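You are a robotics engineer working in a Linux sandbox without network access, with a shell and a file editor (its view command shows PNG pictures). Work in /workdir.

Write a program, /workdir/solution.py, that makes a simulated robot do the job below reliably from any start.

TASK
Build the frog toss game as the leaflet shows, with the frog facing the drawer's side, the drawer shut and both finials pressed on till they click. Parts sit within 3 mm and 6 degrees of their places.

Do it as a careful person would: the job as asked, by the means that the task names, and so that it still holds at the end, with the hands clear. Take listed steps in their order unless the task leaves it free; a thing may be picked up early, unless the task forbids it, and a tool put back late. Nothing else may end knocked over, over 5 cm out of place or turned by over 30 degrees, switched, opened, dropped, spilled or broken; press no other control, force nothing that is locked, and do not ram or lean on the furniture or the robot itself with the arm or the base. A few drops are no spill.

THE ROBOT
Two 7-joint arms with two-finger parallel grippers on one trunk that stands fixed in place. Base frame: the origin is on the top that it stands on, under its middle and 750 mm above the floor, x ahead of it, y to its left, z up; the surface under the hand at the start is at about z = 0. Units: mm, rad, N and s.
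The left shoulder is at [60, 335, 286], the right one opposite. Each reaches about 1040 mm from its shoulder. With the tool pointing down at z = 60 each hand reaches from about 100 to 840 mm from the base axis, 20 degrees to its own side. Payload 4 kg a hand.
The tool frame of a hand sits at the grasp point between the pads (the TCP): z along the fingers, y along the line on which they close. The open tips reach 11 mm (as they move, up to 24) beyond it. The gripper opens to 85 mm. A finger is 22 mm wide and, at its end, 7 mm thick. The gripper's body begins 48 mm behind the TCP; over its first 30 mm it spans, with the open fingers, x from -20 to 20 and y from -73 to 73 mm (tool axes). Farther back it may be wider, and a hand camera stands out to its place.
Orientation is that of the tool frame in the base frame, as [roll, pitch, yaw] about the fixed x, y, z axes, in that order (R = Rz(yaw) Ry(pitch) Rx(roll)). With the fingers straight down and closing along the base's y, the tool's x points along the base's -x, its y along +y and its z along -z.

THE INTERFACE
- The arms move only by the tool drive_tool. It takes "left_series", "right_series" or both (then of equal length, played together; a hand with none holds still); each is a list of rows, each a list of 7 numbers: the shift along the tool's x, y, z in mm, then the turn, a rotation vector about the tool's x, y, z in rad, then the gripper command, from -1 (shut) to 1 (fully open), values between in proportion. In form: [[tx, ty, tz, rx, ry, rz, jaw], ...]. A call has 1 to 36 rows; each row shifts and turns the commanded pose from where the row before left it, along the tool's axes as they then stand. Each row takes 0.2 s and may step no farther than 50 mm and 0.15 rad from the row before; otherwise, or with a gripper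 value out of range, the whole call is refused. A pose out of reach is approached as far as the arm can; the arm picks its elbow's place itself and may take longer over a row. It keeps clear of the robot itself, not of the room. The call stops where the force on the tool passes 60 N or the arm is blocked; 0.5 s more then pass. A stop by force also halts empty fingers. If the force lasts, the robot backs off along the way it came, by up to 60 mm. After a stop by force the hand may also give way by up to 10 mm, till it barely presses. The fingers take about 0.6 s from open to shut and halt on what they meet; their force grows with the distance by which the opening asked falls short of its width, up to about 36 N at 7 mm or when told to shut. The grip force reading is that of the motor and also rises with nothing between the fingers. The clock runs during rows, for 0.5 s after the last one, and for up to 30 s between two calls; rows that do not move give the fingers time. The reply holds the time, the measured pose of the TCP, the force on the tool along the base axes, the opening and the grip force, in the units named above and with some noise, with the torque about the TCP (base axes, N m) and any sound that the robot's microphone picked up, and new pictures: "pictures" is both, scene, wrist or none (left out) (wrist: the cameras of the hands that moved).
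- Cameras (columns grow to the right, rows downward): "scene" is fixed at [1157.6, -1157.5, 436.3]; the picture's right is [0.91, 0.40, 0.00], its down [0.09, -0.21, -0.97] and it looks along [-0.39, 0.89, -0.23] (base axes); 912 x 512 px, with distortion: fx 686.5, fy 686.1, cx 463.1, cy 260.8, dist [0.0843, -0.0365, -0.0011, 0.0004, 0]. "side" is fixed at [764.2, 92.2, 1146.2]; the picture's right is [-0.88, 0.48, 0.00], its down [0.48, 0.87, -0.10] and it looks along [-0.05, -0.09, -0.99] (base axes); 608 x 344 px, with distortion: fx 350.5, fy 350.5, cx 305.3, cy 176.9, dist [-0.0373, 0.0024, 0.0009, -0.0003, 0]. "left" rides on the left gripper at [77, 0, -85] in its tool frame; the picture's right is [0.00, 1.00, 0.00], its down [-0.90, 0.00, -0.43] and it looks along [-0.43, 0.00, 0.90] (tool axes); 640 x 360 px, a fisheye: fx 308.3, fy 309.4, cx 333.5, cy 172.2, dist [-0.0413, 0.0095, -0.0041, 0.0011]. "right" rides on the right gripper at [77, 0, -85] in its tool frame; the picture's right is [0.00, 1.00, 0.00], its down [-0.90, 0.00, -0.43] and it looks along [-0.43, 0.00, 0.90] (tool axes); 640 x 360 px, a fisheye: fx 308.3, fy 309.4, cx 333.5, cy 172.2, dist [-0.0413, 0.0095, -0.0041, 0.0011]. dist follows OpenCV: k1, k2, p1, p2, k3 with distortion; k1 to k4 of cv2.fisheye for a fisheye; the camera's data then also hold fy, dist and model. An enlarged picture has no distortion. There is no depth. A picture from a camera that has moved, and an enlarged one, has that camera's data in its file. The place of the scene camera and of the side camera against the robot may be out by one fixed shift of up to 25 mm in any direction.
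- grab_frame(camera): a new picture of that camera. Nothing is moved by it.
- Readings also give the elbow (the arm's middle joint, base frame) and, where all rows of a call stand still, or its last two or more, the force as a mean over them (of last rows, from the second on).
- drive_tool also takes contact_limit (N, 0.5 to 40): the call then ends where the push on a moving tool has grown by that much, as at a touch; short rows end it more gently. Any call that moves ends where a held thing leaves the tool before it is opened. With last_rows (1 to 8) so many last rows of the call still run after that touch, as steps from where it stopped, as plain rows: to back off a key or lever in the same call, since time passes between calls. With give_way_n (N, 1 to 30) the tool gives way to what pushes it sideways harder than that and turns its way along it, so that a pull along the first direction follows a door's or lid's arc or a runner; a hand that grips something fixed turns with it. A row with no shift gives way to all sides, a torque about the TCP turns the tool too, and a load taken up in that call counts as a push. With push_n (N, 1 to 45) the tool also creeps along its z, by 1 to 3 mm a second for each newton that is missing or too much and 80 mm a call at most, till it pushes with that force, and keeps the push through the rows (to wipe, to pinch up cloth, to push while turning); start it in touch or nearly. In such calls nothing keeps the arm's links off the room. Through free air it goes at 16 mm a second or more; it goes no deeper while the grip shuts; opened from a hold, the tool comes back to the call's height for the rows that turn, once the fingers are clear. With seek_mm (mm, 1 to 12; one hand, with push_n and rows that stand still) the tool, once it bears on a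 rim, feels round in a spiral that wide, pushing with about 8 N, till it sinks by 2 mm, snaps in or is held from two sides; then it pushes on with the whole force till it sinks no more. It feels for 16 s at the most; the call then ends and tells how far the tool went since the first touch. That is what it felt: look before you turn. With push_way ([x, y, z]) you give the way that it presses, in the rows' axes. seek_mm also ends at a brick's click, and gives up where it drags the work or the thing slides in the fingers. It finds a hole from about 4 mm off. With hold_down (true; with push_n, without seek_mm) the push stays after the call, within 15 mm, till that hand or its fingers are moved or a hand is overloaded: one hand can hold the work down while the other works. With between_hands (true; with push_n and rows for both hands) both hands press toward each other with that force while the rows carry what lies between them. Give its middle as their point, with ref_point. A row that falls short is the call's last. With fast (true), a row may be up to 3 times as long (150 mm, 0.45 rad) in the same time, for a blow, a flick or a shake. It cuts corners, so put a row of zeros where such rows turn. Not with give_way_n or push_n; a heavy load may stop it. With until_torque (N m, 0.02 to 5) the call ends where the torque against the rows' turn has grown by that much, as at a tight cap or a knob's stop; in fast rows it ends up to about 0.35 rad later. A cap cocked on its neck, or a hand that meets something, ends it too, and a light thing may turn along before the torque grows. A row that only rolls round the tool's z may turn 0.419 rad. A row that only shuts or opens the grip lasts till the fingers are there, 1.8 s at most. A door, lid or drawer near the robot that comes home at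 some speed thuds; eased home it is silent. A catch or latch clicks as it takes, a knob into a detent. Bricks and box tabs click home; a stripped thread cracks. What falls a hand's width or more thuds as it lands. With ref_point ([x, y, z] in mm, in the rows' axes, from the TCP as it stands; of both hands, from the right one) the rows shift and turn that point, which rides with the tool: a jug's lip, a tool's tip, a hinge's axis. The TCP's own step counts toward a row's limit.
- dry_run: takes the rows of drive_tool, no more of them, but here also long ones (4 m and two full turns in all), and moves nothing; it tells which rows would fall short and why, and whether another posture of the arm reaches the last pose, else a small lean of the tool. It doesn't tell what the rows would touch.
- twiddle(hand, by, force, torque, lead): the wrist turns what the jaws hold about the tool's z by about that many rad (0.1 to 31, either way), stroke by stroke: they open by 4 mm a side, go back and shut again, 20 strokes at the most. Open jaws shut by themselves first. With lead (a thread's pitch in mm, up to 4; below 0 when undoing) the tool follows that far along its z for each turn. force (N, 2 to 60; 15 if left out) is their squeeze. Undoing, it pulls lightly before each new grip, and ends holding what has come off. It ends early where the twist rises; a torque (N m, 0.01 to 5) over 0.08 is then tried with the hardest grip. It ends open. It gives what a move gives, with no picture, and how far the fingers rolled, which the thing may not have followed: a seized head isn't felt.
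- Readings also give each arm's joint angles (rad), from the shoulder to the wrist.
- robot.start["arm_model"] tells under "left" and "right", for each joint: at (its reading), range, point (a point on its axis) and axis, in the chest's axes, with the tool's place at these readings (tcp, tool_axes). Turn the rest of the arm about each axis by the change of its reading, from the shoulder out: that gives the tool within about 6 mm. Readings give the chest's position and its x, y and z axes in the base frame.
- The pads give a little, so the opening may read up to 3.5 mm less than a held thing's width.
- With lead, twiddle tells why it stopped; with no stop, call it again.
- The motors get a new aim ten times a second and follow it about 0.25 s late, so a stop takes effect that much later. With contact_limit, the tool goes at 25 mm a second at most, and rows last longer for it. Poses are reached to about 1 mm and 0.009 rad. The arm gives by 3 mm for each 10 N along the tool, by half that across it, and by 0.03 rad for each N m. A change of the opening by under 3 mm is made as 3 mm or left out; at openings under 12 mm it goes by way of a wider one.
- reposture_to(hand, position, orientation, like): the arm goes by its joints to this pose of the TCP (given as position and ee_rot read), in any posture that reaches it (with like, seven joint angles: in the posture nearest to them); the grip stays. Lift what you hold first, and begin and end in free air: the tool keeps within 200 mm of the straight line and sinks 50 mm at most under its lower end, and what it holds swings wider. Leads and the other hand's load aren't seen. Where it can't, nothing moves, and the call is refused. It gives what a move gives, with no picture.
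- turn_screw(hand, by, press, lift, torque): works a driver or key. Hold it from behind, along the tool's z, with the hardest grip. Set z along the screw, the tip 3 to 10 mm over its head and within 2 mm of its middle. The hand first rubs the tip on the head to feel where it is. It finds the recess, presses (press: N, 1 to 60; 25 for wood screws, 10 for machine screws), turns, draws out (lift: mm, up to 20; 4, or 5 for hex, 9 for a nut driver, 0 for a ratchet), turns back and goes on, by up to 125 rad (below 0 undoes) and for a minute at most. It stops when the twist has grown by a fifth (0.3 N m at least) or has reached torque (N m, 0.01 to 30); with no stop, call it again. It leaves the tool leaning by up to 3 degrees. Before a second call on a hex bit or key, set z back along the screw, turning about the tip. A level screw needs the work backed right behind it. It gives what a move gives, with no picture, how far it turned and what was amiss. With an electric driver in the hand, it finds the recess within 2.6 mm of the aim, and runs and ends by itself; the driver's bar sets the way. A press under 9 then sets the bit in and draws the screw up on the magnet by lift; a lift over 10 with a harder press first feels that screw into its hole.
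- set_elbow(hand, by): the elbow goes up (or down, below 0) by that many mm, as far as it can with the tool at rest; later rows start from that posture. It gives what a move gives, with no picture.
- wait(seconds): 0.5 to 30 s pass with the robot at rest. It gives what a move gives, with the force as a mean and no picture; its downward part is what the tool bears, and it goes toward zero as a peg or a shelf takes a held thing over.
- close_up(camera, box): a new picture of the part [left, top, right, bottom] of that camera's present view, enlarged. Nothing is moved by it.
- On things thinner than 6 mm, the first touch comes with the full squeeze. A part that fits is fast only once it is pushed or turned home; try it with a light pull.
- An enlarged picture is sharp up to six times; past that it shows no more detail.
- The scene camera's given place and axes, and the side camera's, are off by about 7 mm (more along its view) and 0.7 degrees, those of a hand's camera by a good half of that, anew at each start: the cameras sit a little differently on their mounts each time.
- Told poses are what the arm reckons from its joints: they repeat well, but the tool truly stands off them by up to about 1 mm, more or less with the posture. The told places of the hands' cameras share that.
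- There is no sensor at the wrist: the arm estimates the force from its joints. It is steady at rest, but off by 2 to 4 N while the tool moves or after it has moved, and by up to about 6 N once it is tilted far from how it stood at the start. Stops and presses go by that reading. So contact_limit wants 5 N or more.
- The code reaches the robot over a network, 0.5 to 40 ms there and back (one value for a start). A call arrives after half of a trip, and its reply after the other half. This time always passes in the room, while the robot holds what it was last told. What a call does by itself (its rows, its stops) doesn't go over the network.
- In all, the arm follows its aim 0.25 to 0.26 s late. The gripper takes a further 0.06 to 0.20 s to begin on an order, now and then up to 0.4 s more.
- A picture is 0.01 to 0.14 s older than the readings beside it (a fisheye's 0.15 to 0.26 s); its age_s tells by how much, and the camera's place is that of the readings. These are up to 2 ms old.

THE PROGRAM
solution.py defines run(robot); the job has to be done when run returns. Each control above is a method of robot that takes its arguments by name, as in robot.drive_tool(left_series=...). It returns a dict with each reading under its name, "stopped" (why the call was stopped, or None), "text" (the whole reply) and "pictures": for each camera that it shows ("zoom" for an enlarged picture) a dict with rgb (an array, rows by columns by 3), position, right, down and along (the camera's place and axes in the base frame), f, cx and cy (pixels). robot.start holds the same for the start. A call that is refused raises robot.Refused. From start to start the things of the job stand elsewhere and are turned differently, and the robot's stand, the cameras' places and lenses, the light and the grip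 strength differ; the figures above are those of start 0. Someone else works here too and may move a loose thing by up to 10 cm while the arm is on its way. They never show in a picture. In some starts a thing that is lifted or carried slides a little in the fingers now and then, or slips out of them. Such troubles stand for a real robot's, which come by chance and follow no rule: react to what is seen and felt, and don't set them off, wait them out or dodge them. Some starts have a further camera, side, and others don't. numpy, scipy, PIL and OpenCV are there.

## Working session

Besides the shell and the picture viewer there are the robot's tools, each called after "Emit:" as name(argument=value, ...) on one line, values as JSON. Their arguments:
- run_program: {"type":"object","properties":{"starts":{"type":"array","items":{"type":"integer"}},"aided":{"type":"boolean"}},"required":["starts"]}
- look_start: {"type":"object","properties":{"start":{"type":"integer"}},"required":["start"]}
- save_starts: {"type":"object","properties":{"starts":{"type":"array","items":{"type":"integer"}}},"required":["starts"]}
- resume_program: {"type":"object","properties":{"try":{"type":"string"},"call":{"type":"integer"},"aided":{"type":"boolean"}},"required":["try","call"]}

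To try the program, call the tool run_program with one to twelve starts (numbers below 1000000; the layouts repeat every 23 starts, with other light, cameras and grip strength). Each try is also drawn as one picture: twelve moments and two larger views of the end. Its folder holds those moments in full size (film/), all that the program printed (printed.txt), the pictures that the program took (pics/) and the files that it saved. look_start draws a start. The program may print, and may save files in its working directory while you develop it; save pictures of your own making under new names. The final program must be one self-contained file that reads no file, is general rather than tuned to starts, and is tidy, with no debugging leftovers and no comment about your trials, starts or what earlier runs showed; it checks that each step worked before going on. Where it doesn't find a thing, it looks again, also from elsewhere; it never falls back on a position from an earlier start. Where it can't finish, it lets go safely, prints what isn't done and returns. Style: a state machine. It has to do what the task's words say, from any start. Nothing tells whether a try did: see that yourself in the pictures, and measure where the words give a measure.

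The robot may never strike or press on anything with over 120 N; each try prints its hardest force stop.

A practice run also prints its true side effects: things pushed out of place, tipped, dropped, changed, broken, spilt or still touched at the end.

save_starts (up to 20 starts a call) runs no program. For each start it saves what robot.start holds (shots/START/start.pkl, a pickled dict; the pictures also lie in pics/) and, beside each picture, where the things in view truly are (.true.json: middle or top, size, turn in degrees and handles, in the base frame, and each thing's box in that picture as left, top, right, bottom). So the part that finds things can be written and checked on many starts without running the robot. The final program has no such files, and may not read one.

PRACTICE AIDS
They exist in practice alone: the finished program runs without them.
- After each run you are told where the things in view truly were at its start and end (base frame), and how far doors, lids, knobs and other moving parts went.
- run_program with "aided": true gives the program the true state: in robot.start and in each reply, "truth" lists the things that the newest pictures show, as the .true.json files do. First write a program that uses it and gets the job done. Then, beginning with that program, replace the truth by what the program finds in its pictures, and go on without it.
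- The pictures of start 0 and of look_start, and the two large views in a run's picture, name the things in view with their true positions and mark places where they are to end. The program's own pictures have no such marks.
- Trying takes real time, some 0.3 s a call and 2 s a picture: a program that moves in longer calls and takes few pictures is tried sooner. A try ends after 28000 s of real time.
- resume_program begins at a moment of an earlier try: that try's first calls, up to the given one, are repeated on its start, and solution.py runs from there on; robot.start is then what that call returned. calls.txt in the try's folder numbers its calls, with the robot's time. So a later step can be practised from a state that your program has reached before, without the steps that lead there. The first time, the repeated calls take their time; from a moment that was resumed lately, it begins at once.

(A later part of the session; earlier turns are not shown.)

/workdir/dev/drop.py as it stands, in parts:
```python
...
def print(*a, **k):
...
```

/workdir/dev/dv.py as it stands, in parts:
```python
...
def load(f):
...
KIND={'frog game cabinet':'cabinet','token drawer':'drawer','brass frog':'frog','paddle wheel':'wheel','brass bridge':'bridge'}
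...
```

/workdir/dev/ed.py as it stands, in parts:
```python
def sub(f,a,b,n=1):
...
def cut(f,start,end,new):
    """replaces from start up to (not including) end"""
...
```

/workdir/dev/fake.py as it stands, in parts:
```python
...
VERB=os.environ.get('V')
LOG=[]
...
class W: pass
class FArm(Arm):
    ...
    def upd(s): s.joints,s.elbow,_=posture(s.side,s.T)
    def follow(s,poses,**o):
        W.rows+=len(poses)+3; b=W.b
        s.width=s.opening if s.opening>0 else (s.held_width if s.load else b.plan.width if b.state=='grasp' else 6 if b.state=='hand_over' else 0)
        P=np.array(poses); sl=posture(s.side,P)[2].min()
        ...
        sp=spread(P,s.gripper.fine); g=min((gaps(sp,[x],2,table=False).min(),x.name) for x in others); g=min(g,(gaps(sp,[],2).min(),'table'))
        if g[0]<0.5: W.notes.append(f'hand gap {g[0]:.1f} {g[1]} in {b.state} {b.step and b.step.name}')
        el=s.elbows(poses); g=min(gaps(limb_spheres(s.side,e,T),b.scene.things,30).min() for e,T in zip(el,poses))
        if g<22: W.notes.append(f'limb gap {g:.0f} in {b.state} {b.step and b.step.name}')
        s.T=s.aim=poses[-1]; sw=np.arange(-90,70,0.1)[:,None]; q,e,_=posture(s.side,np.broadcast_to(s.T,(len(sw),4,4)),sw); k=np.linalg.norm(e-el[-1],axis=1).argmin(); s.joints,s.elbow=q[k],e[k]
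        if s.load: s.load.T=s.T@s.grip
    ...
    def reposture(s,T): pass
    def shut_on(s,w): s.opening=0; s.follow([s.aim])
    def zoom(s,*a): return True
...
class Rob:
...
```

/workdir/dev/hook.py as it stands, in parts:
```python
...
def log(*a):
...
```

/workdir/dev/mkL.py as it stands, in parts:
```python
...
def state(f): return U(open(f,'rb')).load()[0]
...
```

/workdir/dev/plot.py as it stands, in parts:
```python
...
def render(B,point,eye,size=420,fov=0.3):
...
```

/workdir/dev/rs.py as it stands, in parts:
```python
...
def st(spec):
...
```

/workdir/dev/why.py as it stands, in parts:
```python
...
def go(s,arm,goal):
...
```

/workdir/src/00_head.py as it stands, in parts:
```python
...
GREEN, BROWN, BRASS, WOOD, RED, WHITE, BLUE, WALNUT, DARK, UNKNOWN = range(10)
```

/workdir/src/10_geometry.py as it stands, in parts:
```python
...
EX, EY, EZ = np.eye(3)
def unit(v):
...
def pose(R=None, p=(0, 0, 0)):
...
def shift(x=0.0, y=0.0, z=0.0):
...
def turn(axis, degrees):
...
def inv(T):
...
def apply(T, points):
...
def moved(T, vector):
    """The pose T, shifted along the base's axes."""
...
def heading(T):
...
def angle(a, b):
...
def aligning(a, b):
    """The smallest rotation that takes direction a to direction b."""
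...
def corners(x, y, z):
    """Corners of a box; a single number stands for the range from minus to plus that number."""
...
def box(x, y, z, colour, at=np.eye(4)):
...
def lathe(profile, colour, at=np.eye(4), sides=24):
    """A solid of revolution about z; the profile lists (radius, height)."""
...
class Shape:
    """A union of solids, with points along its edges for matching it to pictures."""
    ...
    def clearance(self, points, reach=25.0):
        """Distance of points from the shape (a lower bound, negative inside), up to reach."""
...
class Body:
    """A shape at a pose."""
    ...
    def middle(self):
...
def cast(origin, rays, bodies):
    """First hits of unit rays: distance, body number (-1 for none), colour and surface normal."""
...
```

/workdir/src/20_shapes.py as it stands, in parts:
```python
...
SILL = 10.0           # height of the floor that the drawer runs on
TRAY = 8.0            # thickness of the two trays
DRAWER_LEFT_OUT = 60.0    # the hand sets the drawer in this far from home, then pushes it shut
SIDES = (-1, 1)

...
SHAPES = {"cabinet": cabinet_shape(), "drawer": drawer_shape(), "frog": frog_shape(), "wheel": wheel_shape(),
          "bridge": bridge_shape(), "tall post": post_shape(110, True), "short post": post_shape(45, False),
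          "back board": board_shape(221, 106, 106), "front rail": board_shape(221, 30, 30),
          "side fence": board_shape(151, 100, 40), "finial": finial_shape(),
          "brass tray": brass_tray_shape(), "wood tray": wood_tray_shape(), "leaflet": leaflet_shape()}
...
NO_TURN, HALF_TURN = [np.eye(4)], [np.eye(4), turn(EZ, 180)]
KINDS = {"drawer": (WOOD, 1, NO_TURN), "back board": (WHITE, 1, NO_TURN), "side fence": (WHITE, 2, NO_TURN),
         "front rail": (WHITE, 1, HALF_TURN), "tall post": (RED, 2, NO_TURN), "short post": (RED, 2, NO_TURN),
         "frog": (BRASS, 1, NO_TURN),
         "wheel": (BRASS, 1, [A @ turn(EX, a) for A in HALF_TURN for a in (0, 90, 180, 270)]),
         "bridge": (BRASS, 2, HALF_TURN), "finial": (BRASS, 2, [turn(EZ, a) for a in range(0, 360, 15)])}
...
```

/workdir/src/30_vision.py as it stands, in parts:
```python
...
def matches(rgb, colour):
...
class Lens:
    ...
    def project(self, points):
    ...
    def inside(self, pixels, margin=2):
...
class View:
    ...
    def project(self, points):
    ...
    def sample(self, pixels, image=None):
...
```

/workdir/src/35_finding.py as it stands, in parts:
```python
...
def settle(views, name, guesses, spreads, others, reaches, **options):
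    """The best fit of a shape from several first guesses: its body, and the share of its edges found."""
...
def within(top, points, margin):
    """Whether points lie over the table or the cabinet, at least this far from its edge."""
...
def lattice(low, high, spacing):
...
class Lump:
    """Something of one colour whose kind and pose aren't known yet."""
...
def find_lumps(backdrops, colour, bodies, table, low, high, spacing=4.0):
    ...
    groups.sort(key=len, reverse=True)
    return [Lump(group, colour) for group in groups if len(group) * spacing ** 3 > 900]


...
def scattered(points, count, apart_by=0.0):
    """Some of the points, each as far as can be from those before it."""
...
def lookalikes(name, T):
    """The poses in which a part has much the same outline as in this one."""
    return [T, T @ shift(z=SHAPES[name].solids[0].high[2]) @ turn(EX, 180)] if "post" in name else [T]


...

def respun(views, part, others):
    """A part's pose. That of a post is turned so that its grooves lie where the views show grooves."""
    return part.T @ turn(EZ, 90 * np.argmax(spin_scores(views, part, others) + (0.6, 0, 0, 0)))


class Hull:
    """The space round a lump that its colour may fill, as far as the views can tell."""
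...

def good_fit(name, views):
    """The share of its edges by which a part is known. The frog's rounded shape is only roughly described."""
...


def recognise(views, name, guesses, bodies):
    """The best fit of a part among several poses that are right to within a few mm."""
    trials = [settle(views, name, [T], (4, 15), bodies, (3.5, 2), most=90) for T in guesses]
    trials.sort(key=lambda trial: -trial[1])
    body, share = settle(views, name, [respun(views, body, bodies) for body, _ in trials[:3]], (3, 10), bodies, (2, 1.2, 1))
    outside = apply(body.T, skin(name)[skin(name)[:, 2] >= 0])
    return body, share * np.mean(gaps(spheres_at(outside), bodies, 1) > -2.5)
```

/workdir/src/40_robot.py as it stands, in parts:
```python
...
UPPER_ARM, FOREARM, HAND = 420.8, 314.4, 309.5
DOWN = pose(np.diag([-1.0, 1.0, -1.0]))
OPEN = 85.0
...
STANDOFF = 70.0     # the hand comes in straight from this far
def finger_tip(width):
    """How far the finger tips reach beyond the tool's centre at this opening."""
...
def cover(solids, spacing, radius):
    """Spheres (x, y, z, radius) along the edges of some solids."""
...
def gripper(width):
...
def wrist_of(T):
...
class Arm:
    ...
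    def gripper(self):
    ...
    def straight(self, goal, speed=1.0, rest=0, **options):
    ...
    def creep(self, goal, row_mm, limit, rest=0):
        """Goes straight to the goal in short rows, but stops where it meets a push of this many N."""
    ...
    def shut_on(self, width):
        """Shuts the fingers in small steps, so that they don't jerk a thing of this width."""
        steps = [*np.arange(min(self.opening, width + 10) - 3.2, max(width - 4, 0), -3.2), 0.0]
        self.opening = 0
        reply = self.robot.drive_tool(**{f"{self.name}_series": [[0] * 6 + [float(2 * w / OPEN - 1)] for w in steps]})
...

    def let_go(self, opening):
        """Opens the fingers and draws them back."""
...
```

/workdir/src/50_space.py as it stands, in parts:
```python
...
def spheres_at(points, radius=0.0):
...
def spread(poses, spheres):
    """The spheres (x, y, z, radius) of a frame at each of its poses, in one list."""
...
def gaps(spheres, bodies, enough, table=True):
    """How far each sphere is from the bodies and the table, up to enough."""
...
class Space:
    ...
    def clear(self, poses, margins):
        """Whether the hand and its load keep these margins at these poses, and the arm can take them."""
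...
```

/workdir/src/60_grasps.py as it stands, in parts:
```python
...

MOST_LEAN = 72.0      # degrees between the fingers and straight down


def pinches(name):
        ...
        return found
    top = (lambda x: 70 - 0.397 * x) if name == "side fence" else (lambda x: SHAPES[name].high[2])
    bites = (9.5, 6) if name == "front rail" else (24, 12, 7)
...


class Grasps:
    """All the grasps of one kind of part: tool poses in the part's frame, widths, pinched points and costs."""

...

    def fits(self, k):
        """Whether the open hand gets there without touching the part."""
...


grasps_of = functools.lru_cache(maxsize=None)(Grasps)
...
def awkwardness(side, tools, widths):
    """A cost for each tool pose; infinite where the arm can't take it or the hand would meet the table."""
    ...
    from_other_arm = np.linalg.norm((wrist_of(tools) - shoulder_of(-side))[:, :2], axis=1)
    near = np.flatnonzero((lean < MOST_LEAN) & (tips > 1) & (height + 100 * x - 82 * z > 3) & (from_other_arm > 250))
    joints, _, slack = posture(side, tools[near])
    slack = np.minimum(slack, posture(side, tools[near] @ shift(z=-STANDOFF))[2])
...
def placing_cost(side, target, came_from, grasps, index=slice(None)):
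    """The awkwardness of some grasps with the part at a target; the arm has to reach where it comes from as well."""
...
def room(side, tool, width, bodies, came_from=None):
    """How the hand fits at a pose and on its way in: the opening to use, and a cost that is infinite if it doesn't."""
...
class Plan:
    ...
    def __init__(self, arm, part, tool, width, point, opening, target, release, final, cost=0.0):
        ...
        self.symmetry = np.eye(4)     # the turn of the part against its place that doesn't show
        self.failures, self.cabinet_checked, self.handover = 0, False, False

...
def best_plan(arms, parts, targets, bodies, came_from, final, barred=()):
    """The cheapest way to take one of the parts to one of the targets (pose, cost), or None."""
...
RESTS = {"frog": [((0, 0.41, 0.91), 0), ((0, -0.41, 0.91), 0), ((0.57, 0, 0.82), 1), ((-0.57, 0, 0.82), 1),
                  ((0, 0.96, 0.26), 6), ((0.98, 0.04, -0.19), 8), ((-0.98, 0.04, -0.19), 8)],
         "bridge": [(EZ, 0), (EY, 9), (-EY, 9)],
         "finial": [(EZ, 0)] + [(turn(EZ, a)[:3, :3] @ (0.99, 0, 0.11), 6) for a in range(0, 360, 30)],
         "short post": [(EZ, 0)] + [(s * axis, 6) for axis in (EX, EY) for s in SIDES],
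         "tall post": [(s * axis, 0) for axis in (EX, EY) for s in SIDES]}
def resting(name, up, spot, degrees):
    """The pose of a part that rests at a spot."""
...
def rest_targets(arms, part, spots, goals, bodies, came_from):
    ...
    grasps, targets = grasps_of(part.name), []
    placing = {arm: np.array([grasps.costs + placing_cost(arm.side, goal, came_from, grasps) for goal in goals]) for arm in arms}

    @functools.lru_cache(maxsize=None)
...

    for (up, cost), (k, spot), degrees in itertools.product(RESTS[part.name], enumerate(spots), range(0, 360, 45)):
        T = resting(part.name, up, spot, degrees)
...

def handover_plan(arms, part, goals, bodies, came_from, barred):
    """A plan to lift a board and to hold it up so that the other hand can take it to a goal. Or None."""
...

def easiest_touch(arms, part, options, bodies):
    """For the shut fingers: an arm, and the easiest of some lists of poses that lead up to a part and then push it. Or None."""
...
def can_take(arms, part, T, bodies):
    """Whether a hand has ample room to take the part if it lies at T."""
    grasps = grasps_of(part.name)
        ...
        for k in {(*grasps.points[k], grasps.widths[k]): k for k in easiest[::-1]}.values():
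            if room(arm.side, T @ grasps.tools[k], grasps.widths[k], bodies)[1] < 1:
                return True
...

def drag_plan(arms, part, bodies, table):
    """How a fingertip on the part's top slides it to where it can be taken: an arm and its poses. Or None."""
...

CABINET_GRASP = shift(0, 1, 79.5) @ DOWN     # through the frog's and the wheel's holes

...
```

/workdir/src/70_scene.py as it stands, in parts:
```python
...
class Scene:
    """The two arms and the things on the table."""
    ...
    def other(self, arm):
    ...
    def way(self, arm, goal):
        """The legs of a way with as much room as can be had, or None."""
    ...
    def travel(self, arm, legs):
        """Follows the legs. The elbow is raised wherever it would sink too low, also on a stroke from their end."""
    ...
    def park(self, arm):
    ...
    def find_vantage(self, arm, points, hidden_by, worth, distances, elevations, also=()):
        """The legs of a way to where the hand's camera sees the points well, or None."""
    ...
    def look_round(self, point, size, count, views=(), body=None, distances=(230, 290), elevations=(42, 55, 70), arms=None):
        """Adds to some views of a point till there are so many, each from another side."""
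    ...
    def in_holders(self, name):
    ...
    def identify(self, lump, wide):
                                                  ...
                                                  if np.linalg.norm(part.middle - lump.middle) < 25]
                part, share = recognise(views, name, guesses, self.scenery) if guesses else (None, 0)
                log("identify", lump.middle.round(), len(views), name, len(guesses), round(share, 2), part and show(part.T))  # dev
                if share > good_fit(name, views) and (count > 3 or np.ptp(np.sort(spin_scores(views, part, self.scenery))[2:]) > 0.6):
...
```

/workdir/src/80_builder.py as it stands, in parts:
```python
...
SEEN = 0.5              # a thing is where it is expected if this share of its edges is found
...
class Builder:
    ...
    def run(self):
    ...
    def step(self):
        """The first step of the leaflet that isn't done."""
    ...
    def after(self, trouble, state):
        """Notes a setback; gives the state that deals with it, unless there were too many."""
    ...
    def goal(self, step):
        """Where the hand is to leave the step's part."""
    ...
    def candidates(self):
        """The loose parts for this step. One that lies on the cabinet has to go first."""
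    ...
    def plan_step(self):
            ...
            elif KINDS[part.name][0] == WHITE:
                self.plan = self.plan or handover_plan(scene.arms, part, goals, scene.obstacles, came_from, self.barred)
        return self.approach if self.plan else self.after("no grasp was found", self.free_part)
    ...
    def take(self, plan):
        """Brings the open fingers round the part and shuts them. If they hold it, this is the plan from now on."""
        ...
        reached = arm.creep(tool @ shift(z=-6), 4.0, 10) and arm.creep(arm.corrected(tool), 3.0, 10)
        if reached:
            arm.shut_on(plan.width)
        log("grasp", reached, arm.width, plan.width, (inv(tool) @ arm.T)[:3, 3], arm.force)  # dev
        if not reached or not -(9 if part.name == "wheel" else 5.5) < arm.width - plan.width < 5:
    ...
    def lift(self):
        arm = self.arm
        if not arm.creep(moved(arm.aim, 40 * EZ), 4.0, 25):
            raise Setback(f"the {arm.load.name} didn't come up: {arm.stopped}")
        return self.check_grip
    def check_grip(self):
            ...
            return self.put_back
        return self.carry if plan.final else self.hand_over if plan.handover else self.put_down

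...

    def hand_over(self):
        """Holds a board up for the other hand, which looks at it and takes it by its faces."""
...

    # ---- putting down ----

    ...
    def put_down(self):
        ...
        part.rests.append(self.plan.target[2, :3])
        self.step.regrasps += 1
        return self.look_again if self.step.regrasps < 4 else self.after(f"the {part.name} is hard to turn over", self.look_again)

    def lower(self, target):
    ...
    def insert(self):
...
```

```bash
cd /workdir/dev; cp -r ../src ../view/src_029; cat ed.py | head -20; cat > e1.py <<'E'
from ed import *
# ---- shapes
sub('20','''TRAY = 8.0            # thickness of the two trays
''','''TRAY = 8.0            # thickness of the two trays
BOARD = 6.0           # thickness of the boards
''')
# ---- finding
sub('35','''    return [T, T @ shift(z=SHAPES[name].solids[0].high[2]) @ turn(EX, 180)] if "post" in name else [T]
''','''    if KINDS[name][0] == RED or name in ("back board", "front rail"):
        return [T, T @ shift(z=SHAPES[name].solids[0].high[2]) @ turn(EX, 180)]
    return [T]


def letters_shown(views, T, others):
    """How much red the views show on the back board at T, where its letters should reach up to."""
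    points, red = apply(T, lattice((-57, -3, 66), (58, 4, 74), 3.0).reshape(-1, 3)), 0.0
    for view in views:
        to, pixels = points - view.T[:3, 3], view.project(points)
        depth = cast(view.T[:3, 3], unit(to), [Body(SHAPES["back board"], T)] + others + view.robot_parts)[0]
        red += matches(view.sample(pixels), RED) @ ((np.abs(depth - np.linalg.norm(to, axis=1)) < 1.5) & view.lens.inside(pixels))
    return red
''')
sub('35','''def respun(views, part, others):
    """A part's pose. That of a post is turned so that its grooves lie where the views show grooves."""
''','''def respun(views, part, others):
    """A part's pose, turned so that a post's grooves and the back board's letters lie where the views show them."""
    if part.name == "back board":
        poses = lookalikes(part.name, part.T)
        return poses[letters_shown(views, poses[1], others) > 2 * letters_shown(views, poses[0], others) + 5]
''')
sub('35','''def good_fit(name, views):''','''def poses_in_plane(lump, name, count):
    """The poses of a board that lies in the plane of a lump and covers the most of it."""
    shape, points = SHAPES[name], scattered(lump.points, 80)
    along, _, across = np.linalg.svd(points - points.mean(0), full_matrices=False)[2]
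    plane = pose(np.c_[along, across, np.cross(along, across)], points.mean(0))
    poses = [plane @ flip @ turn(EY, degrees) @ shift(*offset - shape.middle) for flip in HALF_TURN for degrees in range(0, 360, 15)
             for offset in lattice((-24, 0, -24), (25, 1, 25), 12.0).reshape(-1, 3)]
    poses = [T for T in poses if apply(T, shape.vertices)[:, 2].min() > -8]
    return sorted(poses, key=lambda T: np.clip(shape.clearance(apply(inv(T), points) * [1, 0, 1]), 0, 12).sum())[:count]


def good_fit(name, views):''')
sub('35','''    trials = [settle(views, name, [T], (4, 15), bodies, (3.5, 2), most=90) for T in guesses]
    trials.sort(key=lambda trial: -trial[1])
    body, share = settle(views, name, [respun(views, body, bodies) for body, _ in trials[:3]], (3, 10), bodies, (2, 1.2, 1))
''','''    board = KINDS[name][0] == WHITE
    trials = [settle(views, name, [T], (10 if board else 4, 15), bodies, (12, 7) * board + (3.5, 2), most=90) for T in guesses]
    best = [body for body, _ in sorted(trials, key=lambda trial: -trial[1])[:3]]
    if board:
        best += [settle(views, name, lookalikes(name, best[0].T)[-1:], (3, 10), bodies, (3, 2))[0]]
    body, share = settle(views, name, [respun(views, body, bodies) for body in best], (3, 10), bodies, (2, 1.2, 1))
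''')
sub('35','''    return [Lump(group, colour) for group in groups if len(group) * spacing ** 3 > 900]''',
'''    return [Lump(group, colour) for group in groups if len(group) * spacing ** 3 > (12000 if colour == WHITE else 900)]''')
sub('70','''                part, share = recognise(views, name, guesses, self.scenery) if guesses else (None, 0)
''','''                guesses += poses_in_plane(lump, name, 40) if lump.colour == WHITE and count > 3 else []
                part, share = recognise(views, name, guesses, self.scenery) if guesses else (None, 0)
''')
# ---- robot
sub('40','''        """Shuts the fingers in small steps, so that they don't jerk a thing of this width."""
        steps = [*np.arange(min(self.opening, width + 10) - 3.2, max(width - 4, 0), -3.2), 0.0]
''','''        """Shuts the fingers in small steps, so that they don't jerk a thing of this width. Their tips advance as they
        shut, so they go only as far as the hardest grip needs; the next move tells them to shut."""
        steps = [*np.arange(min(self.opening, width + 10) - 3.2, max(width - 4, 0), -3.2), max(width - 13, 0)]
''')
# ---- grasps
cut('60','''    top = (lambda x: 70 - 0.397 * x)''','''class Grasps:''','''    half, slope = SHAPES[name].high[0], 0.397 * (name == "side fence")
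    top = lambda x: SHAPES[name].high[2] - slope * (x + half)
    bites, along = (9.5, 6) if name == "front rail" else (24, 12, 7), [x for x in (0, -30, 30, -50, 50, -80, 80) if abs(x) < half - 25]
    found = [((x, 0, top(x) - 8), EY, BOARD, bites, abs(x) / 40) for x in along]
    # A board that has fallen is taken anywhere along its rim, or across its edges
    rim = [(x, 8) for x in along] + [(s * (half - 8), z) for s in SIDES for z in np.linspace(8, top(s * half) - 8, 3)]
    found += [((x, 0, z), EY, BOARD, (10, 4), 12) for x, z in rim]
    return found + [((x, 0, top(x) / 2), turn(EY, 27 * slope)[:3, 2], round(top(x - 11)), (0, -2), 15 - abs(x) / 20)
                    for x in along if top(x - 11) < OPEN - 9]


''')
sub('60','''MOST_LEAN = 72.0      # degrees between the fingers and straight down
''','''MOST_LEAN = 72.0      # degrees between the fingers and straight down; a board's faces may be taken from the side as well
''')
sub('60','''    near = np.flatnonzero((lean < MOST_LEAN) & (tips > 1) & (height + 100 * x - 82 * z > 3) & (from_other_arm > 250))
''','''    upright = lean < MOST_LEAN + 25 * (widths == BOARD)
    near = np.flatnonzero(upright & (tips > 1) & (height + 100 * x - 82 * z > 3) & (from_other_arm > 250))
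''')
sub('60','''        self.failures, self.cabinet_checked, self.handover = 0, False, False''','''        self.failures, self.cabinet_checked = 0, False''')
sub('60','''    for (up, cost), (k, spot), degrees in itertools.product(RESTS[part.name], enumerate(spots), range(0, 360, 45)):''',
'''    rests = RESTS[part.name] + [(part.T[2, :3], 30)]     # as a last resort it is put down as it is, and left to topple
    for (up, cost), (k, spot), degrees in itertools.product(rests, enumerate(spots), range(0, 360, 45)):''')
cut('60','''def handover_plan(''','''def easiest_touch(''','''def building_costs(arm, grasps, goals, came_from):
    """For each grasp: what it costs to take the part to the handiest of the goals with it."""
    return grasps.costs + np.min([placing_cost(arm.side, goal, came_from, grasps) for goal in goals], axis=0)


def lifting_plan(arms, board, goals, bodies, came_from, barred):
    """A plan to lift a board anyhow and to hand it over, if can be to a hand that can build it in. Or None."""
    plans = []
    for giver, taker in (arms, arms[::-1]):
        plan = best_plan([giver], [board], [(moved(board.T, 40 * EZ), 0)], bodies, 10 * EZ, False, barred)
        if plan:
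            plan.cost += min(building_costs(taker, grasps_of(board.name), goals, came_from).min(), 15)
            plans.append(plan)
    return min(plans, key=lambda plan: plan.cost, default=None)


def presentations(giver, taker, goals, came_from):
    """Poses for a hand that holds up a board, so that the other can take it (to one of the goals, if any), the best first."""
    board, grasps = giver.load, grasps_of(giver.load.name)
    costs = building_costs(taker, grasps, goals, came_from) if goals else np.where(grasps.costs > 10, 0, np.inf)
    for back in (0, 80, 160, HAND):     # the hands have to stay apart all along
        apart_by = np.linalg.norm(apply(giver.grip, grasps.tools[:, :3] @ (0, 0, -back, 1)) + back * EZ, axis=1)
        costs[apart_by < 55 + 0.75 * back] = np.inf
    usable = np.flatnonzero(np.isfinite(costs) & (grasps.widths == BOARD))
    usable = [k for k in usable[::len(usable) // 150 + 1] if grasps.fits(k)]
    poses = np.array([shift(x, y, 320) @ turn(EZ, swing) @ turn(EX, -giver.side * lean) @ turn(EZ, roll) @ DOWN
                      @ shift(*-apply(giver.grip, board.shape.middle)) for x in (420, 520) for y in (0, -90, 90)
                      for swing in (0, -35, 35) for lean in (20, 40, 55, 70) for roll in range(0, 360, 30)])

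    def effort(arm, tools, width):
        crowding = np.maximum(200 - arm.side * wrist_of(tools)[:, 1], 0) / 30
        return awkwardness(arm.side, tools, width) + crowding

    holding = effort(giver, poses, giver.width)
    poses, holding = poses[np.isfinite(holding)], holding[np.isfinite(holding)]
    total = holding + [(costs[usable] + effort(taker, T @ giver.grip @ grasps.tools[usable], BOARD)).min(initial=np.inf) for T in poses]
    return poses[np.argsort(total)[:np.isfinite(total).sum()]]


def takeover_plan(arm, board, other_tool, other_width, goals, bodies, came_from):
    """A plan to take a board from the other hand, well away from that hand, and on to one of the goals.
    With no goals, it is taken so that it can be handed back by its upper edge."""
    bodies = bodies + [Body(gripper(int(other_width)).shape, other_tool @ shift(*offset)) for offset in corners(20, 20, 0)[::2]]
    bodies.append(Body(Shape([lathe([(100, -HAND - 45), (100, -140)], UNKNOWN)], 1e3), other_tool))
    if goals:
        return best_plan([arm], [board], [(goal, 0) for goal in goals], bodies, came_from, True)
    upper_edge = Body(Shape([box(board.shape.high[0] - 25, 3, (10, 160), UNKNOWN)], 1e3), board.T)
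    return best_plan([arm], [board], [(board.T, 0)], bodies + [upper_edge], 0 * EZ, False)


''')
sub('60','''    placing = {arm: np.array([grasps.costs + placing_cost(arm.side, goal, came_from, grasps) for goal in goals]) for arm in arms}
''','''    placing = {arm: np.array([building_costs(arm, grasps, [goal], came_from) for goal in goals]) for arm in arms}
''')
sub('60','''    """Whether a hand has ample room to take the part if it lies at T."""''','''    """Whether a hand has ample room to take the part if it lies at T. At a flat board's edges it never has much."""''')
sub('60','''grasps.widths[k], bodies)[1] < 1:''','''grasps.widths[k], bodies)[1] < (3 if KINDS[part.name][0] == WHITE else 1):''')
# ---- builder
sub('80','''                self.plan = self.plan or handover_plan(scene.arms, part, goals, scene.obstacles, came_from, self.barred)''',
'''                self.plan = self.plan or lifting_plan(scene.arms, part, goals, scene.obstacles, came_from, self.barred)''')
sub('80','''        if reached:
            arm.shut_on(plan.width)
''','''        if reached and KINDS[part.name][0] == WHITE and plan.width > BOARD:
            if not arm.creep(arm.aim @ shift(z=7), 1.0, 5):     # at a board's edges the tips feel for what it lies on
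                arm.straight(arm.aim @ shift(z=finger_tip(plan.opening) - finger_tip(plan.width) - 0.8), rest=1)
            tool = arm.T
        if reached:
            arm.shut_on(plan.width)
''')
sub('80','''        arm = self.arm
        if not arm.creep(moved(arm.aim, 40 * EZ), 4.0, 25):
''','''        """Lifts the part, if can be till it is clear of what it lay against."""
        arm, space = self.arm, self.scene.space(self.arm)
        poses = [moved(arm.aim, mm * EZ) for mm in (40, 65, 90, 120, 150)]
        possible = itertools.takewhile(lambda T: space.clear(T, -3), poses)
        if not arm.creep(next((T for T in possible if space.clear(T, 10)), poses[0]), 4.0, 25):
''')
sub('80','''        return self.carry if plan.final else self.hand_over if plan.handover else self.put_down''',
'''        return self.carry if plan.final else self.put_down if plan.part.name in RESTS else self.hold_up''')
cut('80','''    def hand_over(self):''','''    # ---- putting down ----''','''    def hold_up(self):
        """Holds a board up for the other hand: to build it in, or failing that, to hand it back another way."""
        scene, giver, board = self.scene, self.arm, self.plan.part
        taker, (goals, came_from), space = scene.other(giver), self.goals(), scene.space(giver)
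        scene.park(taker)
        for goals in (goals, ()):
            poses = (T for T in presentations(giver, taker, goals, came_from)[::2] if space.clear(T, 40))
            for T in itertools.islice(poses, 6):
                if takeover_plan(taker, Body(board.shape, T @ giver.grip, board.name), T, giver.width, goals, space.bodies, came_from):
                    scene.go(giver, T)
                    return self.hand_over
        self.plan.failures += 2
        return self.after(f"the {board.name} can't be handed over", self.check_grip)

    def hand_over(self):
        """The other hand looks at the board that is held up, and takes it by its faces."""
        scene, giver, board, release = self.scene, self.arm, self.plan.part, self.plan.release
        taker, (goals, came_from), others = scene.other(giver), self.goals(), [b for b in scene.obstacles if b is not board]
        scene.travel(taker, scene.find_vantage(taker, board.middle + corners(9, 9, 9), [], lambda sights: 6 * np.abs(sights @ board.T[:3, 1]),
                                               (330, 400), (25, 40, 55)))
        self.measure_grip(np.zeros(3))
        plan = (takeover_plan(taker, board, giver.T, giver.width, goals, others, came_from)
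                or takeover_plan(taker, board, giver.T, giver.width, (), others, came_from))
        taker.opening = plan.opening if plan else OPEN
        legs = plan and scene.way(taker, board.T @ plan.tool @ shift(z=-STANDOFF - 25))
        log("hand over", plan and plan.final, legs and len(legs))  # dev
        scene.travel(taker, legs)
        if not legs or self.measure_grip(np.zeros(3))[board] < SEEN or not self.take(plan):
            self.plan.failures += 1
            return self.after(f"the other hand can't take the {board.name}", self.check_grip)
        giver.let_go(release)
        scene.park(giver)
        return self.regrasped(self.check_grip)

    def regrasped(self, state):
        """Counts a change of grasp; gives the next state, unless there were too many."""
        self.step.regrasps += 1
        return state if self.step.regrasps < 4 else self.after(f"the {self.plan.part.name} is hard to turn over", state)

''')
sub('80','''        self.step.regrasps += 1
        return self.look_again if self.step.regrasps < 4 else self.after(f"the {part.name} is hard to turn over", self.look_again)
''','''        return self.regrasped(self.look_again)
''')
E
python3 e1.py; cat t15.py why.py
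```

```text
def sub(f,a,b,n=1):
    f=f if '/' in f else __import__('glob').glob(f'/workdir/src/{f}*')[0]
    s=open(f).read(); assert s.count(a)>=1,(f,a[:80]); assert n==0 or s.count(a)==1,('many',f,a[:80]); open(f,'w').write(s.replace(a,b))
def cut(f,start,end,new):
    """replaces from start up to (not including) end"""
    f=f if '/' in f else __import__('glob').glob(f'/workdir/src/{f}*')[0]
    s=open(f).read(); i=s.index(start); j=s.index(end,i+1) if end else len(s); open(f,'w').write(s[:i]+new+s[j:])
"""offline: boards lie flat -> handover"""
import sys; sys.path.insert(0,'/workdir/dev')
from why import *
L=int(sys.argv[1]); rng=np.random.default_rng(L+100*int(sys.argv[2]))
B=load_world(L)
_acc=Builder.accept
def accept(s,part):
    r=_acc(s,part)
    if s.step and s.step.name in('front rail','side fence'):
        p=[q for q in s.scene.loose if q.name==s.step.name]
        for q in p[:1] if len(p)==1 else []:
            for _ in range(500):
                spot=(rng.uniform(330,720),rng.uniform(-450,450),3)
                T=shift(*spot)@turn(EZ,rng.uniform(0,360))@turn(EX,90*rng.choice([-1,1]))@shift(z=-q.shape.middle[2])
                if gaps(spread(T,cover(q.shape.solids,8,0)),[b for b in s.scene.things if b is not q],30,table=False).min()>10 and within(s.scene.table,apply(T,q.shape.vertices),5).all(): break
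            q.T=T; print('flat',q.name,T[:3,3].round())
    return r
Builder.accept=accept
simulate(B,L)
import fake; from fake import *
def why(space,goal):
    arm=space.arm; print('  WHY',arm.name,'from',arm.aim[:3,3],'z',arm.aim[:3,2],'to',goal[:3,3],'z',goal[:3,2],'q',posture(arm.side,goal)[0],round(float(posture(arm.side,goal)[2]),2))
    def rep(poses,margins):
        poses=np.asarray(poses).reshape(-1,4,4); joints,elbows,slack=posture(arm.side,poses); o=[]
        if slack.min()<-.12: o.append(f'slack {slack.min():.2f} @{slack.argmin()}/{len(poses)} q{joints[slack.argmin()]}')
        if len(poses)>1 and np.abs(np.diff(joints[:,4:],axis=0)).max()>1: o.append('jump')
        sp,limb=spread(poses,space.spheres),limb_spheres(arm.side,elbows,poses); w=np.repeat(np.broadcast_to(margins,len(poses)),len(space.spheres))
        for b in space.bodies+[None]:
            g=gaps(sp,[b] if b else [],30,table=not b)-w
            if g.min()<0: o.append(f'{b and b.name} {g.min():.0f} @{g.argmin()//len(space.spheres)}/{len(poses)}')
        large=np.vstack([sp[sp[:,3]>30],limb]); d=np.linalg.norm(large[:,None,:3]-space.other_limb[None,:,:3],axis=-1).min()
        if d<=150: o.append(f'limbs {d:.0f}')
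        if gaps(limb,space.bodies,21).min()<=20: o.append('limb-body')
        if gaps(np.vstack([sp,limb]),space.other_hand,31,table=False).min()<=30: o.append('other hand')
        if o: out.append(', '.join(o))
        return not o
    out=[]; space.clear=rep; space.route(goal); print("      least",space.least)
    for l in out[:1]+out[-7::3]+out[-1:]: print('      ',l[:170])
_go=Scene.go; seen=set()
def go(s,arm,goal):
    try: _go(s,arm,goal)
    except Setback:
        k=(id(s),W.b.step.name)
        if k not in seen: seen.add(k); print('  other',s.other(arm).T[:3,3],W.b.state,W.b.step.name); why(s.space(arm),goal)
        raise
Scene.go=go
if __name__=='__main__':
    for st in sys.argv[1:]: simulate(load_world(st),st)
```

```bash
cd /workdir/dev; python3 - <<'E'
from ed import *
sub('80','''        scene.park(giver)
        return self.regrasped(self.check_grip)''','''        scene.park(giver)
        self.origin = resting(board.name, EZ, apply(self.origin, board.shape.middle) - 3 * EZ, heading(board.T))
        return self.regrasped(self.check_grip)''')
sub('/workdir/dev/fake.py','''b.plan.width if b.state=='grasp' else 6 if b.state=='hand_over' else 0)''','''getattr(s,'want',0) if b.state in('grasp','hand_over') else 0)''')
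sub('/workdir/dev/fake.py','''    def shut_on(s,w): s.opening=0;''','''    def shut_on(s,w): s.opening=0; s.want=w;''')
sub('/workdir/dev/fake.py','''        if g[0]<0.5: W.notes''','''        if g[0]<0.5 and not(b.state=='grasp' and len(poses) in(8,9) and s.opening>30): W.notes''')
sub('/workdir/dev/fake.py','''        s.T=s.aim=poses[-1]; sw=''','''        if b.state=='grasp' and o.get('contact_limit')==5:
            ok=[T for T in poses if gaps(spread(T,s.gripper.fine),others,2).min()>0]
            if len(ok)<len(poses): s.T=s.aim=ok[-1] if ok else s.aim; return False
        s.T=s.aim=poses[-1]; sw=''')
E
cat > t33.py <<'E'
"""offline from a real state: t33.py RUN:CALL[:f] ... (f = flip the board)"""
import sys; sys.path.insert(0,'/workdir/dev')
from why import *
import rs,contextlib
def go_on(b,tag):
    W.b=b; W.rows=W.dry=W.pics=0; W.notes=[]; W.states=[]; LOG.clear(); t0=time.time(); step=b.step
    step.setbacks=7; b.barred=[]; b.plan=None
    def choose():
        return None if step.done else Builder.choose(b)
    b.choose=choose; b.survey=lambda:(W.notes.append('survey'),b.choose)[1]
    buf=io.StringIO()
    with contextlib.redirect_stdout(sys.stdout if VERB else buf): b.run()
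    seq=[s[0] for s in W.states if s[0] in('free_part','hold_up','put_down','carry','put_back','give_up')]
    slow=[f'{s[0]} {n[2]-s[2]:.0f}s' for s,n in zip(W.states,W.states[1:]) if n[2]-s[2]>20]
    print('==',tag,step.name,'DONE' if step.done else 'FAILED',seq,f'cpu {time.time()-t0:.0f}',slow,' | '.join(f'{k} x{v}' for k,v in collections.Counter(buf.getvalue().strip().split('\n')+W.notes).items() if k and 'Not done' not in k)[:300],flush=True)
    for l in LOG:
        if l.startswith('EXCEPTION'): print(l[-600:]); break
    return step.done
def fakeify(b):
    arms=[]
    for a in b.scene.arms:
        f=FArm(None,a.name,a.side); f.T=f.aim=a.aim; f.upd(); arms.append(f)
    b.scene.arms=arms; b.scene.lumps=[]; b.robot=b.scene.robot=Rob()
    for s in b.steps: s.doubted=False
    return b
class FA: pass
def load_state(spec):
    real=dv.__dict__['Arm']; dv.__dict__['Arm']=FA
    b=rs.st(spec); dv.__dict__['Arm']=real
    return fakeify(b)
if __name__=='__main__':
  for spec in sys.argv[1:]:
    p=spec.split(':'); b=load_state(':'.join(p[:2]))
    if len(p)>2:
        q=b.candidates()[0]; q.T=lookalikes(q.name,q.T)[1]
    if p[1]=='1182': 
        f=[x for x in b.scene.loose if x.name=='side fence']; H=b.scene.in_holders('side fence')
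        for x,h in zip(f,H): x.T=h.T
    go_on(b,spec)
E
cat > par.sh <<'E'
#!/bin/bash
# par.sh script args...: two at a time
cd /workdir/dev; s=$1; shift; printf '%s\n' "$@" | OMP_NUM_THREADS=1 OPENBLAS_NUM_THREADS=1 xargs -P2 -I{} sh -c "timeout ${T:-250} python3 $s {} 2>&1 | tail -${N:-3}" | cut -c1-${W:-330}
E
chmod +x par.sh; ./par.sh t33.py 029_start47:1182:f 029_start47:1438:f 029_start47:1558:f 029_start47:1765 029_start47:1784 029_start53:1179 029_start61:874:f 029_start61:1149 029_start47:472
```

```text
== 029_start47:1438:f front rail DONE ['carry'] cpu 1 [] survey x1 | raise x1
                                         ^^^^^^^^^^^^
AttributeError: 'FView' object has no attribute 'project'

== 029_start47:1558:f front rail DONE ['hold_up', 'carry'] cpu 7 [] survey x1 | raise x1 | hand gap -1.5 table in grasp front rail x1
== 029_start47:1765 side fence DONE ['hold_up', 'hold_up', 'carry'] cpu 56 ['hold_up 37s'] survey x1 | raise x1
== 029_start53:1179 front rail DONE ['hold_up', 'carry'] cpu 8 [] survey x1 | hand gap 0.3 wood tray in grasp front rail x1
== 029_start47:1784 side fence DONE ['hold_up', 'hold_up', 'carry'] cpu 59 ['hold_up 39s'] survey x1 | raise x1
== 029_start61:1149 side fence FAILED ['free_part', 'free_part', 'free_part', 'give_up'] cpu 8 [] side fence: no grasp was found x4 | survey x4
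                                         ^^^^^^^^^^^^
AttributeError: 'FView' object has no attribute 'project'

== 029_start47:472 bridge DONE ['put_down', 'put_down', 'put_down', 'carry'] cpu 57 ['plan_step 28s'] survey x1 | raise x2
```

```bash
cd /workdir/dev; sed -i 's/^dv.grooves_shown=.*/&\ndv.letters_shown=lambda *a:0/' fake.py; ./par.sh t33.py 029_start47:1182:f 029_start61:874:f; V=1 OMP_NUM_THREADS=1 python3 t33.py 029_start47:1765 | grep -v "watch\|course" | cut -c1-170
```

```text
== 029_start47:1182:f back board DONE ['carry'] cpu 1 [] survey x1
== 029_start61:874:f back board DONE ['hold_up', 'carry'] cpu 7 [] survey x1
    STATE <lambda> side fence
    STATE choose side fence
    STATE plan_step side fence
    plan None inf 953 6
    plan ('left', 'side fence', array([67.5 ,  0.  , 20.03]), np.float64(6.0), 23, 23, 'lean', 13, 13) 14.21 1076 3
    plan None inf 2 0
    STATE approach side fence
    STATE grasp side fence
    STATE lift side fence
    STATE check_grip side fence
    STATE hold_up side fence
    plan None inf 702 61
    plan None inf 902 74
    plan None inf 1144 86
    plan None inf 930 77
    plan None inf 810 80
    plan None inf 612 59
    plan ('right', 'side fence', array([-67.5,   0. ,  50. ]), np.float64(6.0), 23, 23, 'lean', 20, 20) 13.93 2346 4
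    STATE hand_over side fence
    plan None inf 702 61
    plan ('right', 'side fence', array([-67.5,   0. ,  50. ]), np.float64(6.0), 23, 23, 'lean', 20, 20) 13.93 2346 4
    hand over False 1
    STATE check_grip side fence
    STATE hold_up side fence
    plan ('left', 'side fence', array([50.  ,  0.  , 42.18]), np.float64(6.0), 23, 23, 'lean', 20, 10) 1.98 1340 1
    STATE hand_over side fence
    plan ('left', 'side fence', array([50.  ,  0.  , 42.18]), np.float64(6.0), 23, 23, 'lean', 20, 10) 1.98 1340 1
    hand over True 1
    STATE check_grip side fence
    STATE carry side fence
    STATE line_up side fence
    STATE insert side fence
    STATE release side fence
    STATE choose side fence
== 029_start47:1765 side fence DONE ['hold_up', 'hold_up', 'carry'] cpu 53 ['hold_up 35s'] survey x1 | raise x1
```

```bash
cd /workdir/dev; cat > t34.py <<'E'
from t33 import *
b=load_state(sys.argv[1]); s=b.scene; part=min(b.candidates(),key=lambda p:np.linalg.norm(p.middle-b.last_seen)); print(len(b.candidates()),part is b.candidates()[0],part.middle)
others=[x for x in s.obstacles if x is not part]
outline = apply(part.T, scattered(part.shape.marks, 80)) + 3 * EZ
leeway = min(gaps(spheres_at(outline), others, 2, table=False).min(), 1) - 1; print(leeway)
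for length in (30,50,75,110):
    for d in range(0,360,15):
        slide=length*turn(EZ,d)[:3,0]; swept = spheres_at(np.linspace(outline, outline + slide, length // 4).reshape(-1, 3))
        g=gaps(swept, others, 2, table=False).min()
        if g>leeway-4: print(length,d,round(g,1),within(s.table,part.middle+slide,70),[can_take(s.arms,part,moved(part.T,k*slide),others) for k in(.7,1)])
print(s.table.T[:3,3],s.table.shape.high)
E
OMP_NUM_THREADS=1 python3 t34.py 029_start61:1149
```

```text
1 True [274.32  34.75  10.76]
0
30 45 0.4 True [False, False]
30 60 2.0 True [False, False]
30 75 1.4 True [False, False]
30 90 1.2 True [False, False]
30 105 -1.0 True [False, False]
30 120 -1.4 True [False, False]
30 135 -0.0 True [False, False]
30 150 -0.0 True [False, False]
30 165 1.4 True [False, False]
30 180 1.4 True [False, False]
30 195 2.0 True [False, False]
30 210 2.0 True [False, False]
30 225 2.0 True [False, False]
30 240 -3.2 True [False, False]
50 45 -1.2 True [False, False]
50 60 1.0 True [False, False]
50 165 -1.4 True [False, False]
50 180 -0.0 True [False, False]
50 195 1.4 True [False, False]
50 210 2.0 True [False, False]
50 225 2.0 True [False, False]
75 45 -2.2 True [False, False]
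75 165 -3.9 True [True, True]
75 180 -2.3 True [False, True]
75 195 -1.3 True [False, False]
110 165 -4.0 True [False, True]
110 180 -3.8 True [True, True]
[ 321. -174.    0.] [422.14 647.     0.  ]
```

```bash
cd /workdir/dev; python3 - <<'E'
from ed import *
cut('60','''def drag_plan(''','''CABINET_GRASP''','''def helpful_slides(arms, part, others, table):
    """Free ways to slide a part: first those after which it can be taken, then those that at least give it more room."""
    outline = apply(part.T, scattered(part.shape.marks, 80)) + 3 * EZ
    leeway, free = min(gaps(spheres_at(outline), others, 2, table=False).min(), 1) - 1, []
    for length, degrees in itertools.product((30, 50, 75, 110, 160), range(0, 360, 15)):
        slide = length * turn(EZ, degrees)[:3, 0]
        swept = spheres_at(np.linspace(outline, outline + slide, length // 4).reshape(-1, 3))
        if within(table, part.middle + slide, 70) and gaps(swept, others, 2, table=False).min() > leeway:
            free.append(slide)
            if all(can_take(arms, part, moved(part.T, share * slide), others) for share in (0.7, 1)):
                yield slide

    def room_after(slide):
        return gaps(spheres_at(outline + slide + 50 * EZ), others, 50, table=False).min()

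    yield from sorted((slide for slide in free if room_after(slide) > room_after(0) + 12), key=room_after, reverse=True)


def drag_plan(arms, part, bodies, table):
    """How a fingertip on the part's top slides it to a better place: an arm and its poses. Or None."""
    eye, reach = part.middle + 3000 * EZ, part.shape.radius * (EX + EY)
    rays = unit(lattice(part.middle - reach, part.middle + reach + EZ, 3.0).reshape(-1, 3) - eye)
    hits = eye + rays * cast(eye, rays, [part])[0][:, None]
    hits = hits[hits[:, 2] > -20]
    top = hits[hits[:, 2] > hits[:, 2].max() - (50 if KINDS[part.name][0] == WHITE else 4)]
    tips = scattered(top[np.argsort(np.linalg.norm(top - hits.mean(0), axis=1))[:150]], 3, 18)
    tools = [shift(*tip + 6 * EZ) @ turn(EZ, degrees) @ turn(EY, lean) @ DOWN @ shift(z=-finger_tip(0) - abs(lean) / 5)
             for tip in tips for degrees in range(0, 360, 30) for lean in (0, -14, 14, -28, 28)]
    for slide in itertools.islice(helpful_slides(arms, part, [body for body in bodies if body is not part], table), 12):
        for first in range(0, len(tools), 60):
            touch = easiest_touch(arms, part, [[moved(tool, share * slide) for share in (0, 0.3, 0.6, 1)]
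                                               for tool in tools[first:first + 60]], bodies)
            if touch:
                return touch
    return None


''')
E
V=1 OMP_NUM_THREADS=1 python3 t33.py 029_start61:1149 | grep -v "watch\|course\|STATE" | cut -c1-170 | tail -12
```

```text
    plan None inf 8 0
    plan None inf 119 0
    plan None inf 58 0
side fence: no grasp was found
    SETBACK no grasp was found
    plan None inf 8 0
    plan None inf 119 0
    plan None inf 58 0
side fence: no grasp was found
    SETBACK no grasp was found
Not done: side fence, finial, finial
== 029_start61:1149 side fence FAILED ['free_part', 'free_part', 'free_part', 'give_up'] cpu 10 [] survey x3 | hand gap -4.7 short post in free_part side fence x2 | hand 
```

```bash
cd /workdir/dev; python3 - <<'E'
from ed import *
sub('60','''(50 if KINDS[part.name][0] == WHITE else 4)]''','''(15 if KINDS[part.name][0] == WHITE else 4)]''')
sub('60','''            touch = easiest_touch(arms, part, [[moved(tool, share * slide) for share in (0, 0.3, 0.6, 1)]
                                               for tool in tools[first:first + 60]], bodies)''',
'''            touch = easiest_touch(arms, part, [[moved(tool, share * slide) for share in np.linspace(0, 1, 9)]
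                                               for tool in tools[first:first + 60]], bodies)''')
E
V=1 OMP_NUM_THREADS=1 python3 t33.py 029_start61:1149 | grep -v "watch\|course\|STATE" | cut -c1-270 | head -12; python3 - <<'E'
from t33 import *
from plot import *
b=load_state('029_start61:1149'); s=b.scene; p=b.candidates()[0]
for sl in itertools.islice(helpful_slides(s.arms,p,[x for x in s.obstacles if x is not p],s.table),12): print(sl.round(),end=' ')
cv2.imwrite('/workdir/view/a.png',render(s.obstacles+[s.table],p.middle,p.middle+np.array((-1,0.01,900.)),600,0.38))
E
```

```text
    plan None inf 4 0
    plan None inf 117 0
    plan None inf 62 0
side fence: no grasp was found
    SETBACK no grasp was found
    dragged [-48.3  -12.94   0.  ] [  0.   0. -14.] [0. 0. 0.]
    plan None inf 8 0
    plan None inf 119 0
    plan None inf 58 0
side fence: no grasp was found
    SETBACK no grasp was found
    plan None inf 8 0
[-48. -13.   0.] [-29.   8.   0.] [-30.   0.   0.] [ 0. 30.  0.] [-29.  -8.   0.] [-43. -25.   0.] [ 8. 29.  0.] 
```

View /workdir/view/a.png

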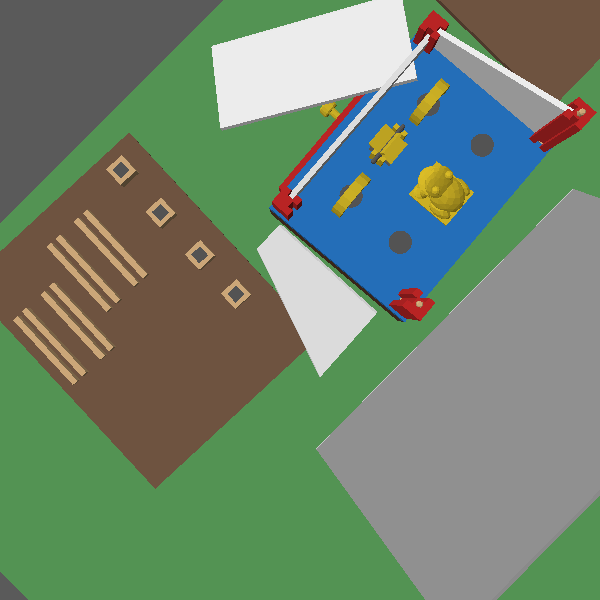

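```bash
cd /workdir/dev; cat > t35.py <<'E'
"""offline: random flat landings of boards. t35.py RUN:KIND:SEED"""
from t33 import *
from scipy.optimize import linprog
from plot import *
def rest(part,others):
    sh=part.shape; up=1 if part.T[2,1]>0 else -1
    pts=lattice(sh.low*[1,0,1],sh.high*[1,0,1]+[1,1,1],4.0).reshape(-1,3); pts=pts[sh.clearance(pts)<0.5]; c=pts.mean(0)
    for _ in range(6):
        P=apply(part.T,pts-[0,3*up,0]); eye=np.r_[part.middle[:2],1e5]; rays=unit(P-eye); h=(eye+rays*cast(eye,rays,others)[0][:,None])[:,2]; h=np.where(np.isfinite(h)&(h>-30),h,-300)
        m=apply(part.T,c-[0,3*up,0]); A=np.c_[np.ones(len(P)),P[:,:2]-m[:2]]
        r=linprog([1,0,0],A_ub=-A,b_ub=-h,bounds=[(None,None),(-1.5,1.5),(-1.5,1.5)]).x
        n=unit(np.array([-r[1],-r[2],1.])); R=aligning(part.T[:3,1]*up,n)
        part.T=shift(m[0],m[1],r[0])@R@shift(*-m)@part.T
    return angle(n,EZ)<50 and gaps(spread(part.T,cover(sh.solids,4,0)),others,2,table=False).min()>-2.5 and part.middle[2]>0
def look(s,part,g=()):
    if KINDS[part.name][0]==WHITE and W.b.state=='free_part':
        T=part.T
        if not rest(part,[x for x in s.scenery if x is not part]): part.T=T
    return bool(s.look_round(part.middle,100,3,(),part))
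Scene.look_again=look
def setup(spec):
    run,kind,seed=spec.split(':'); name={'b':'back board','r':'front rail','f':'side fence'}[kind]; rng=np.random.default_rng(int(seed)+hash(kind)%1)
    real=dv.__dict__['Arm']; dv.__dict__['Arm']=FA; b=None
    for f in sorted(glob.glob(f'/workdir/runs/{run}*/states/*_choose.pkl'))[::-1]:
        x=state(f)
        if x.step and x.step.name==name and len(x.candidates())==1 and not x.step.setbacks: b=x; break
    dv.__dict__['Arm']=real; b=fakeify(b); s=b.scene; q=b.candidates()[0]; others=[x for x in s.scenery if x is not q]
    a,g,h=q.middle,apply(b.goal(b.step),q.shape.middle),heading(q.T); h2=heading(b.goal(b.step))
    for _ in range(200):
        u=rng.uniform(0.1,1); side=rng.choice([-1,1]); deg=h+u*((h2-h+180)%360-180)+rng.normal()*20
        q.T=shift(*(a+u*(g-a)+rng.normal(size=3)*20)[:2],150)@turn(EZ,deg)@turn(EX,90*side)@shift(z=rng.uniform(-20,40))
        if rest(q,others): break
    b.last_seen=q.middle
    return b,q
if __name__=='__main__':
    spec=sys.argv[1]; b,q=setup(spec); s=b.scene; T0=q.T.copy()
    im=render(s.obstacles+[s.table],q.middle,q.middle+np.array((120,0.01,620.)),300,0.38); cv2.putText(im,spec[4:],(4,16),0,0.5,(0,0,255),1)
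    tag=f'{spec[4:]} z{q.middle[2]:.0f} tilt {min(angle(q.T[:3,1],EZ),angle(q.T[:3,1],-EZ)):.0f}'
    os.makedirs('/workdir/view/fail',exist_ok=True); f=f'/workdir/view/fail/{spec.replace(":","_")}.png'
    if not go_on(b,tag): cv2.imwrite(f,im)
    elif os.path.exists(f): os.remove(f)
E
sed -i "s/step.setbacks=7;/step.setbacks=6;/; s/ if k and 'Not done' not in k)/ if k and not k.startswith(('Not done','survey','raise')))/" t33.py
specs=""; i=0; for r in 026_start11 026_start12 026_start22 026_start21 026_start28 026_start1/ 026_start4 026_start16 027_start46 027_start25 027_start26 027_start29; do i=$((i+1)); r=${r%/}; specs="$specs $r:r:$i $r:f:$i"; done; echo $specs > specs1.txt; N=1 W=230 ./par.sh t35.py $specs 2>&1 | sed "s/'//g; s/side fence/F/g; s/front rail/R/g"
```

```text
NameError: name state is not defined
NameError: name state is not defined
NameError: name state is not defined
NameError: name state is not defined
NameError: name state is not defined
NameError: name state is not defined
NameError: name state is not defined
NameError: name state is not defined
NameError: name state is not defined
NameError: name state is not defined
NameError: name state is not defined
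NameError: name state is not defined
NameError: name state is not defined
NameError: name state is not defined
NameError: name state is not defined
NameError: name state is not defined
NameError: name state is not defined
NameError: name state is not defined
NameError: name state is not defined
NameError: name state is not defined
NameError: name state is not defined
NameError: name state is not defined
NameError: name state is not defined
NameError: name state is not defined
```

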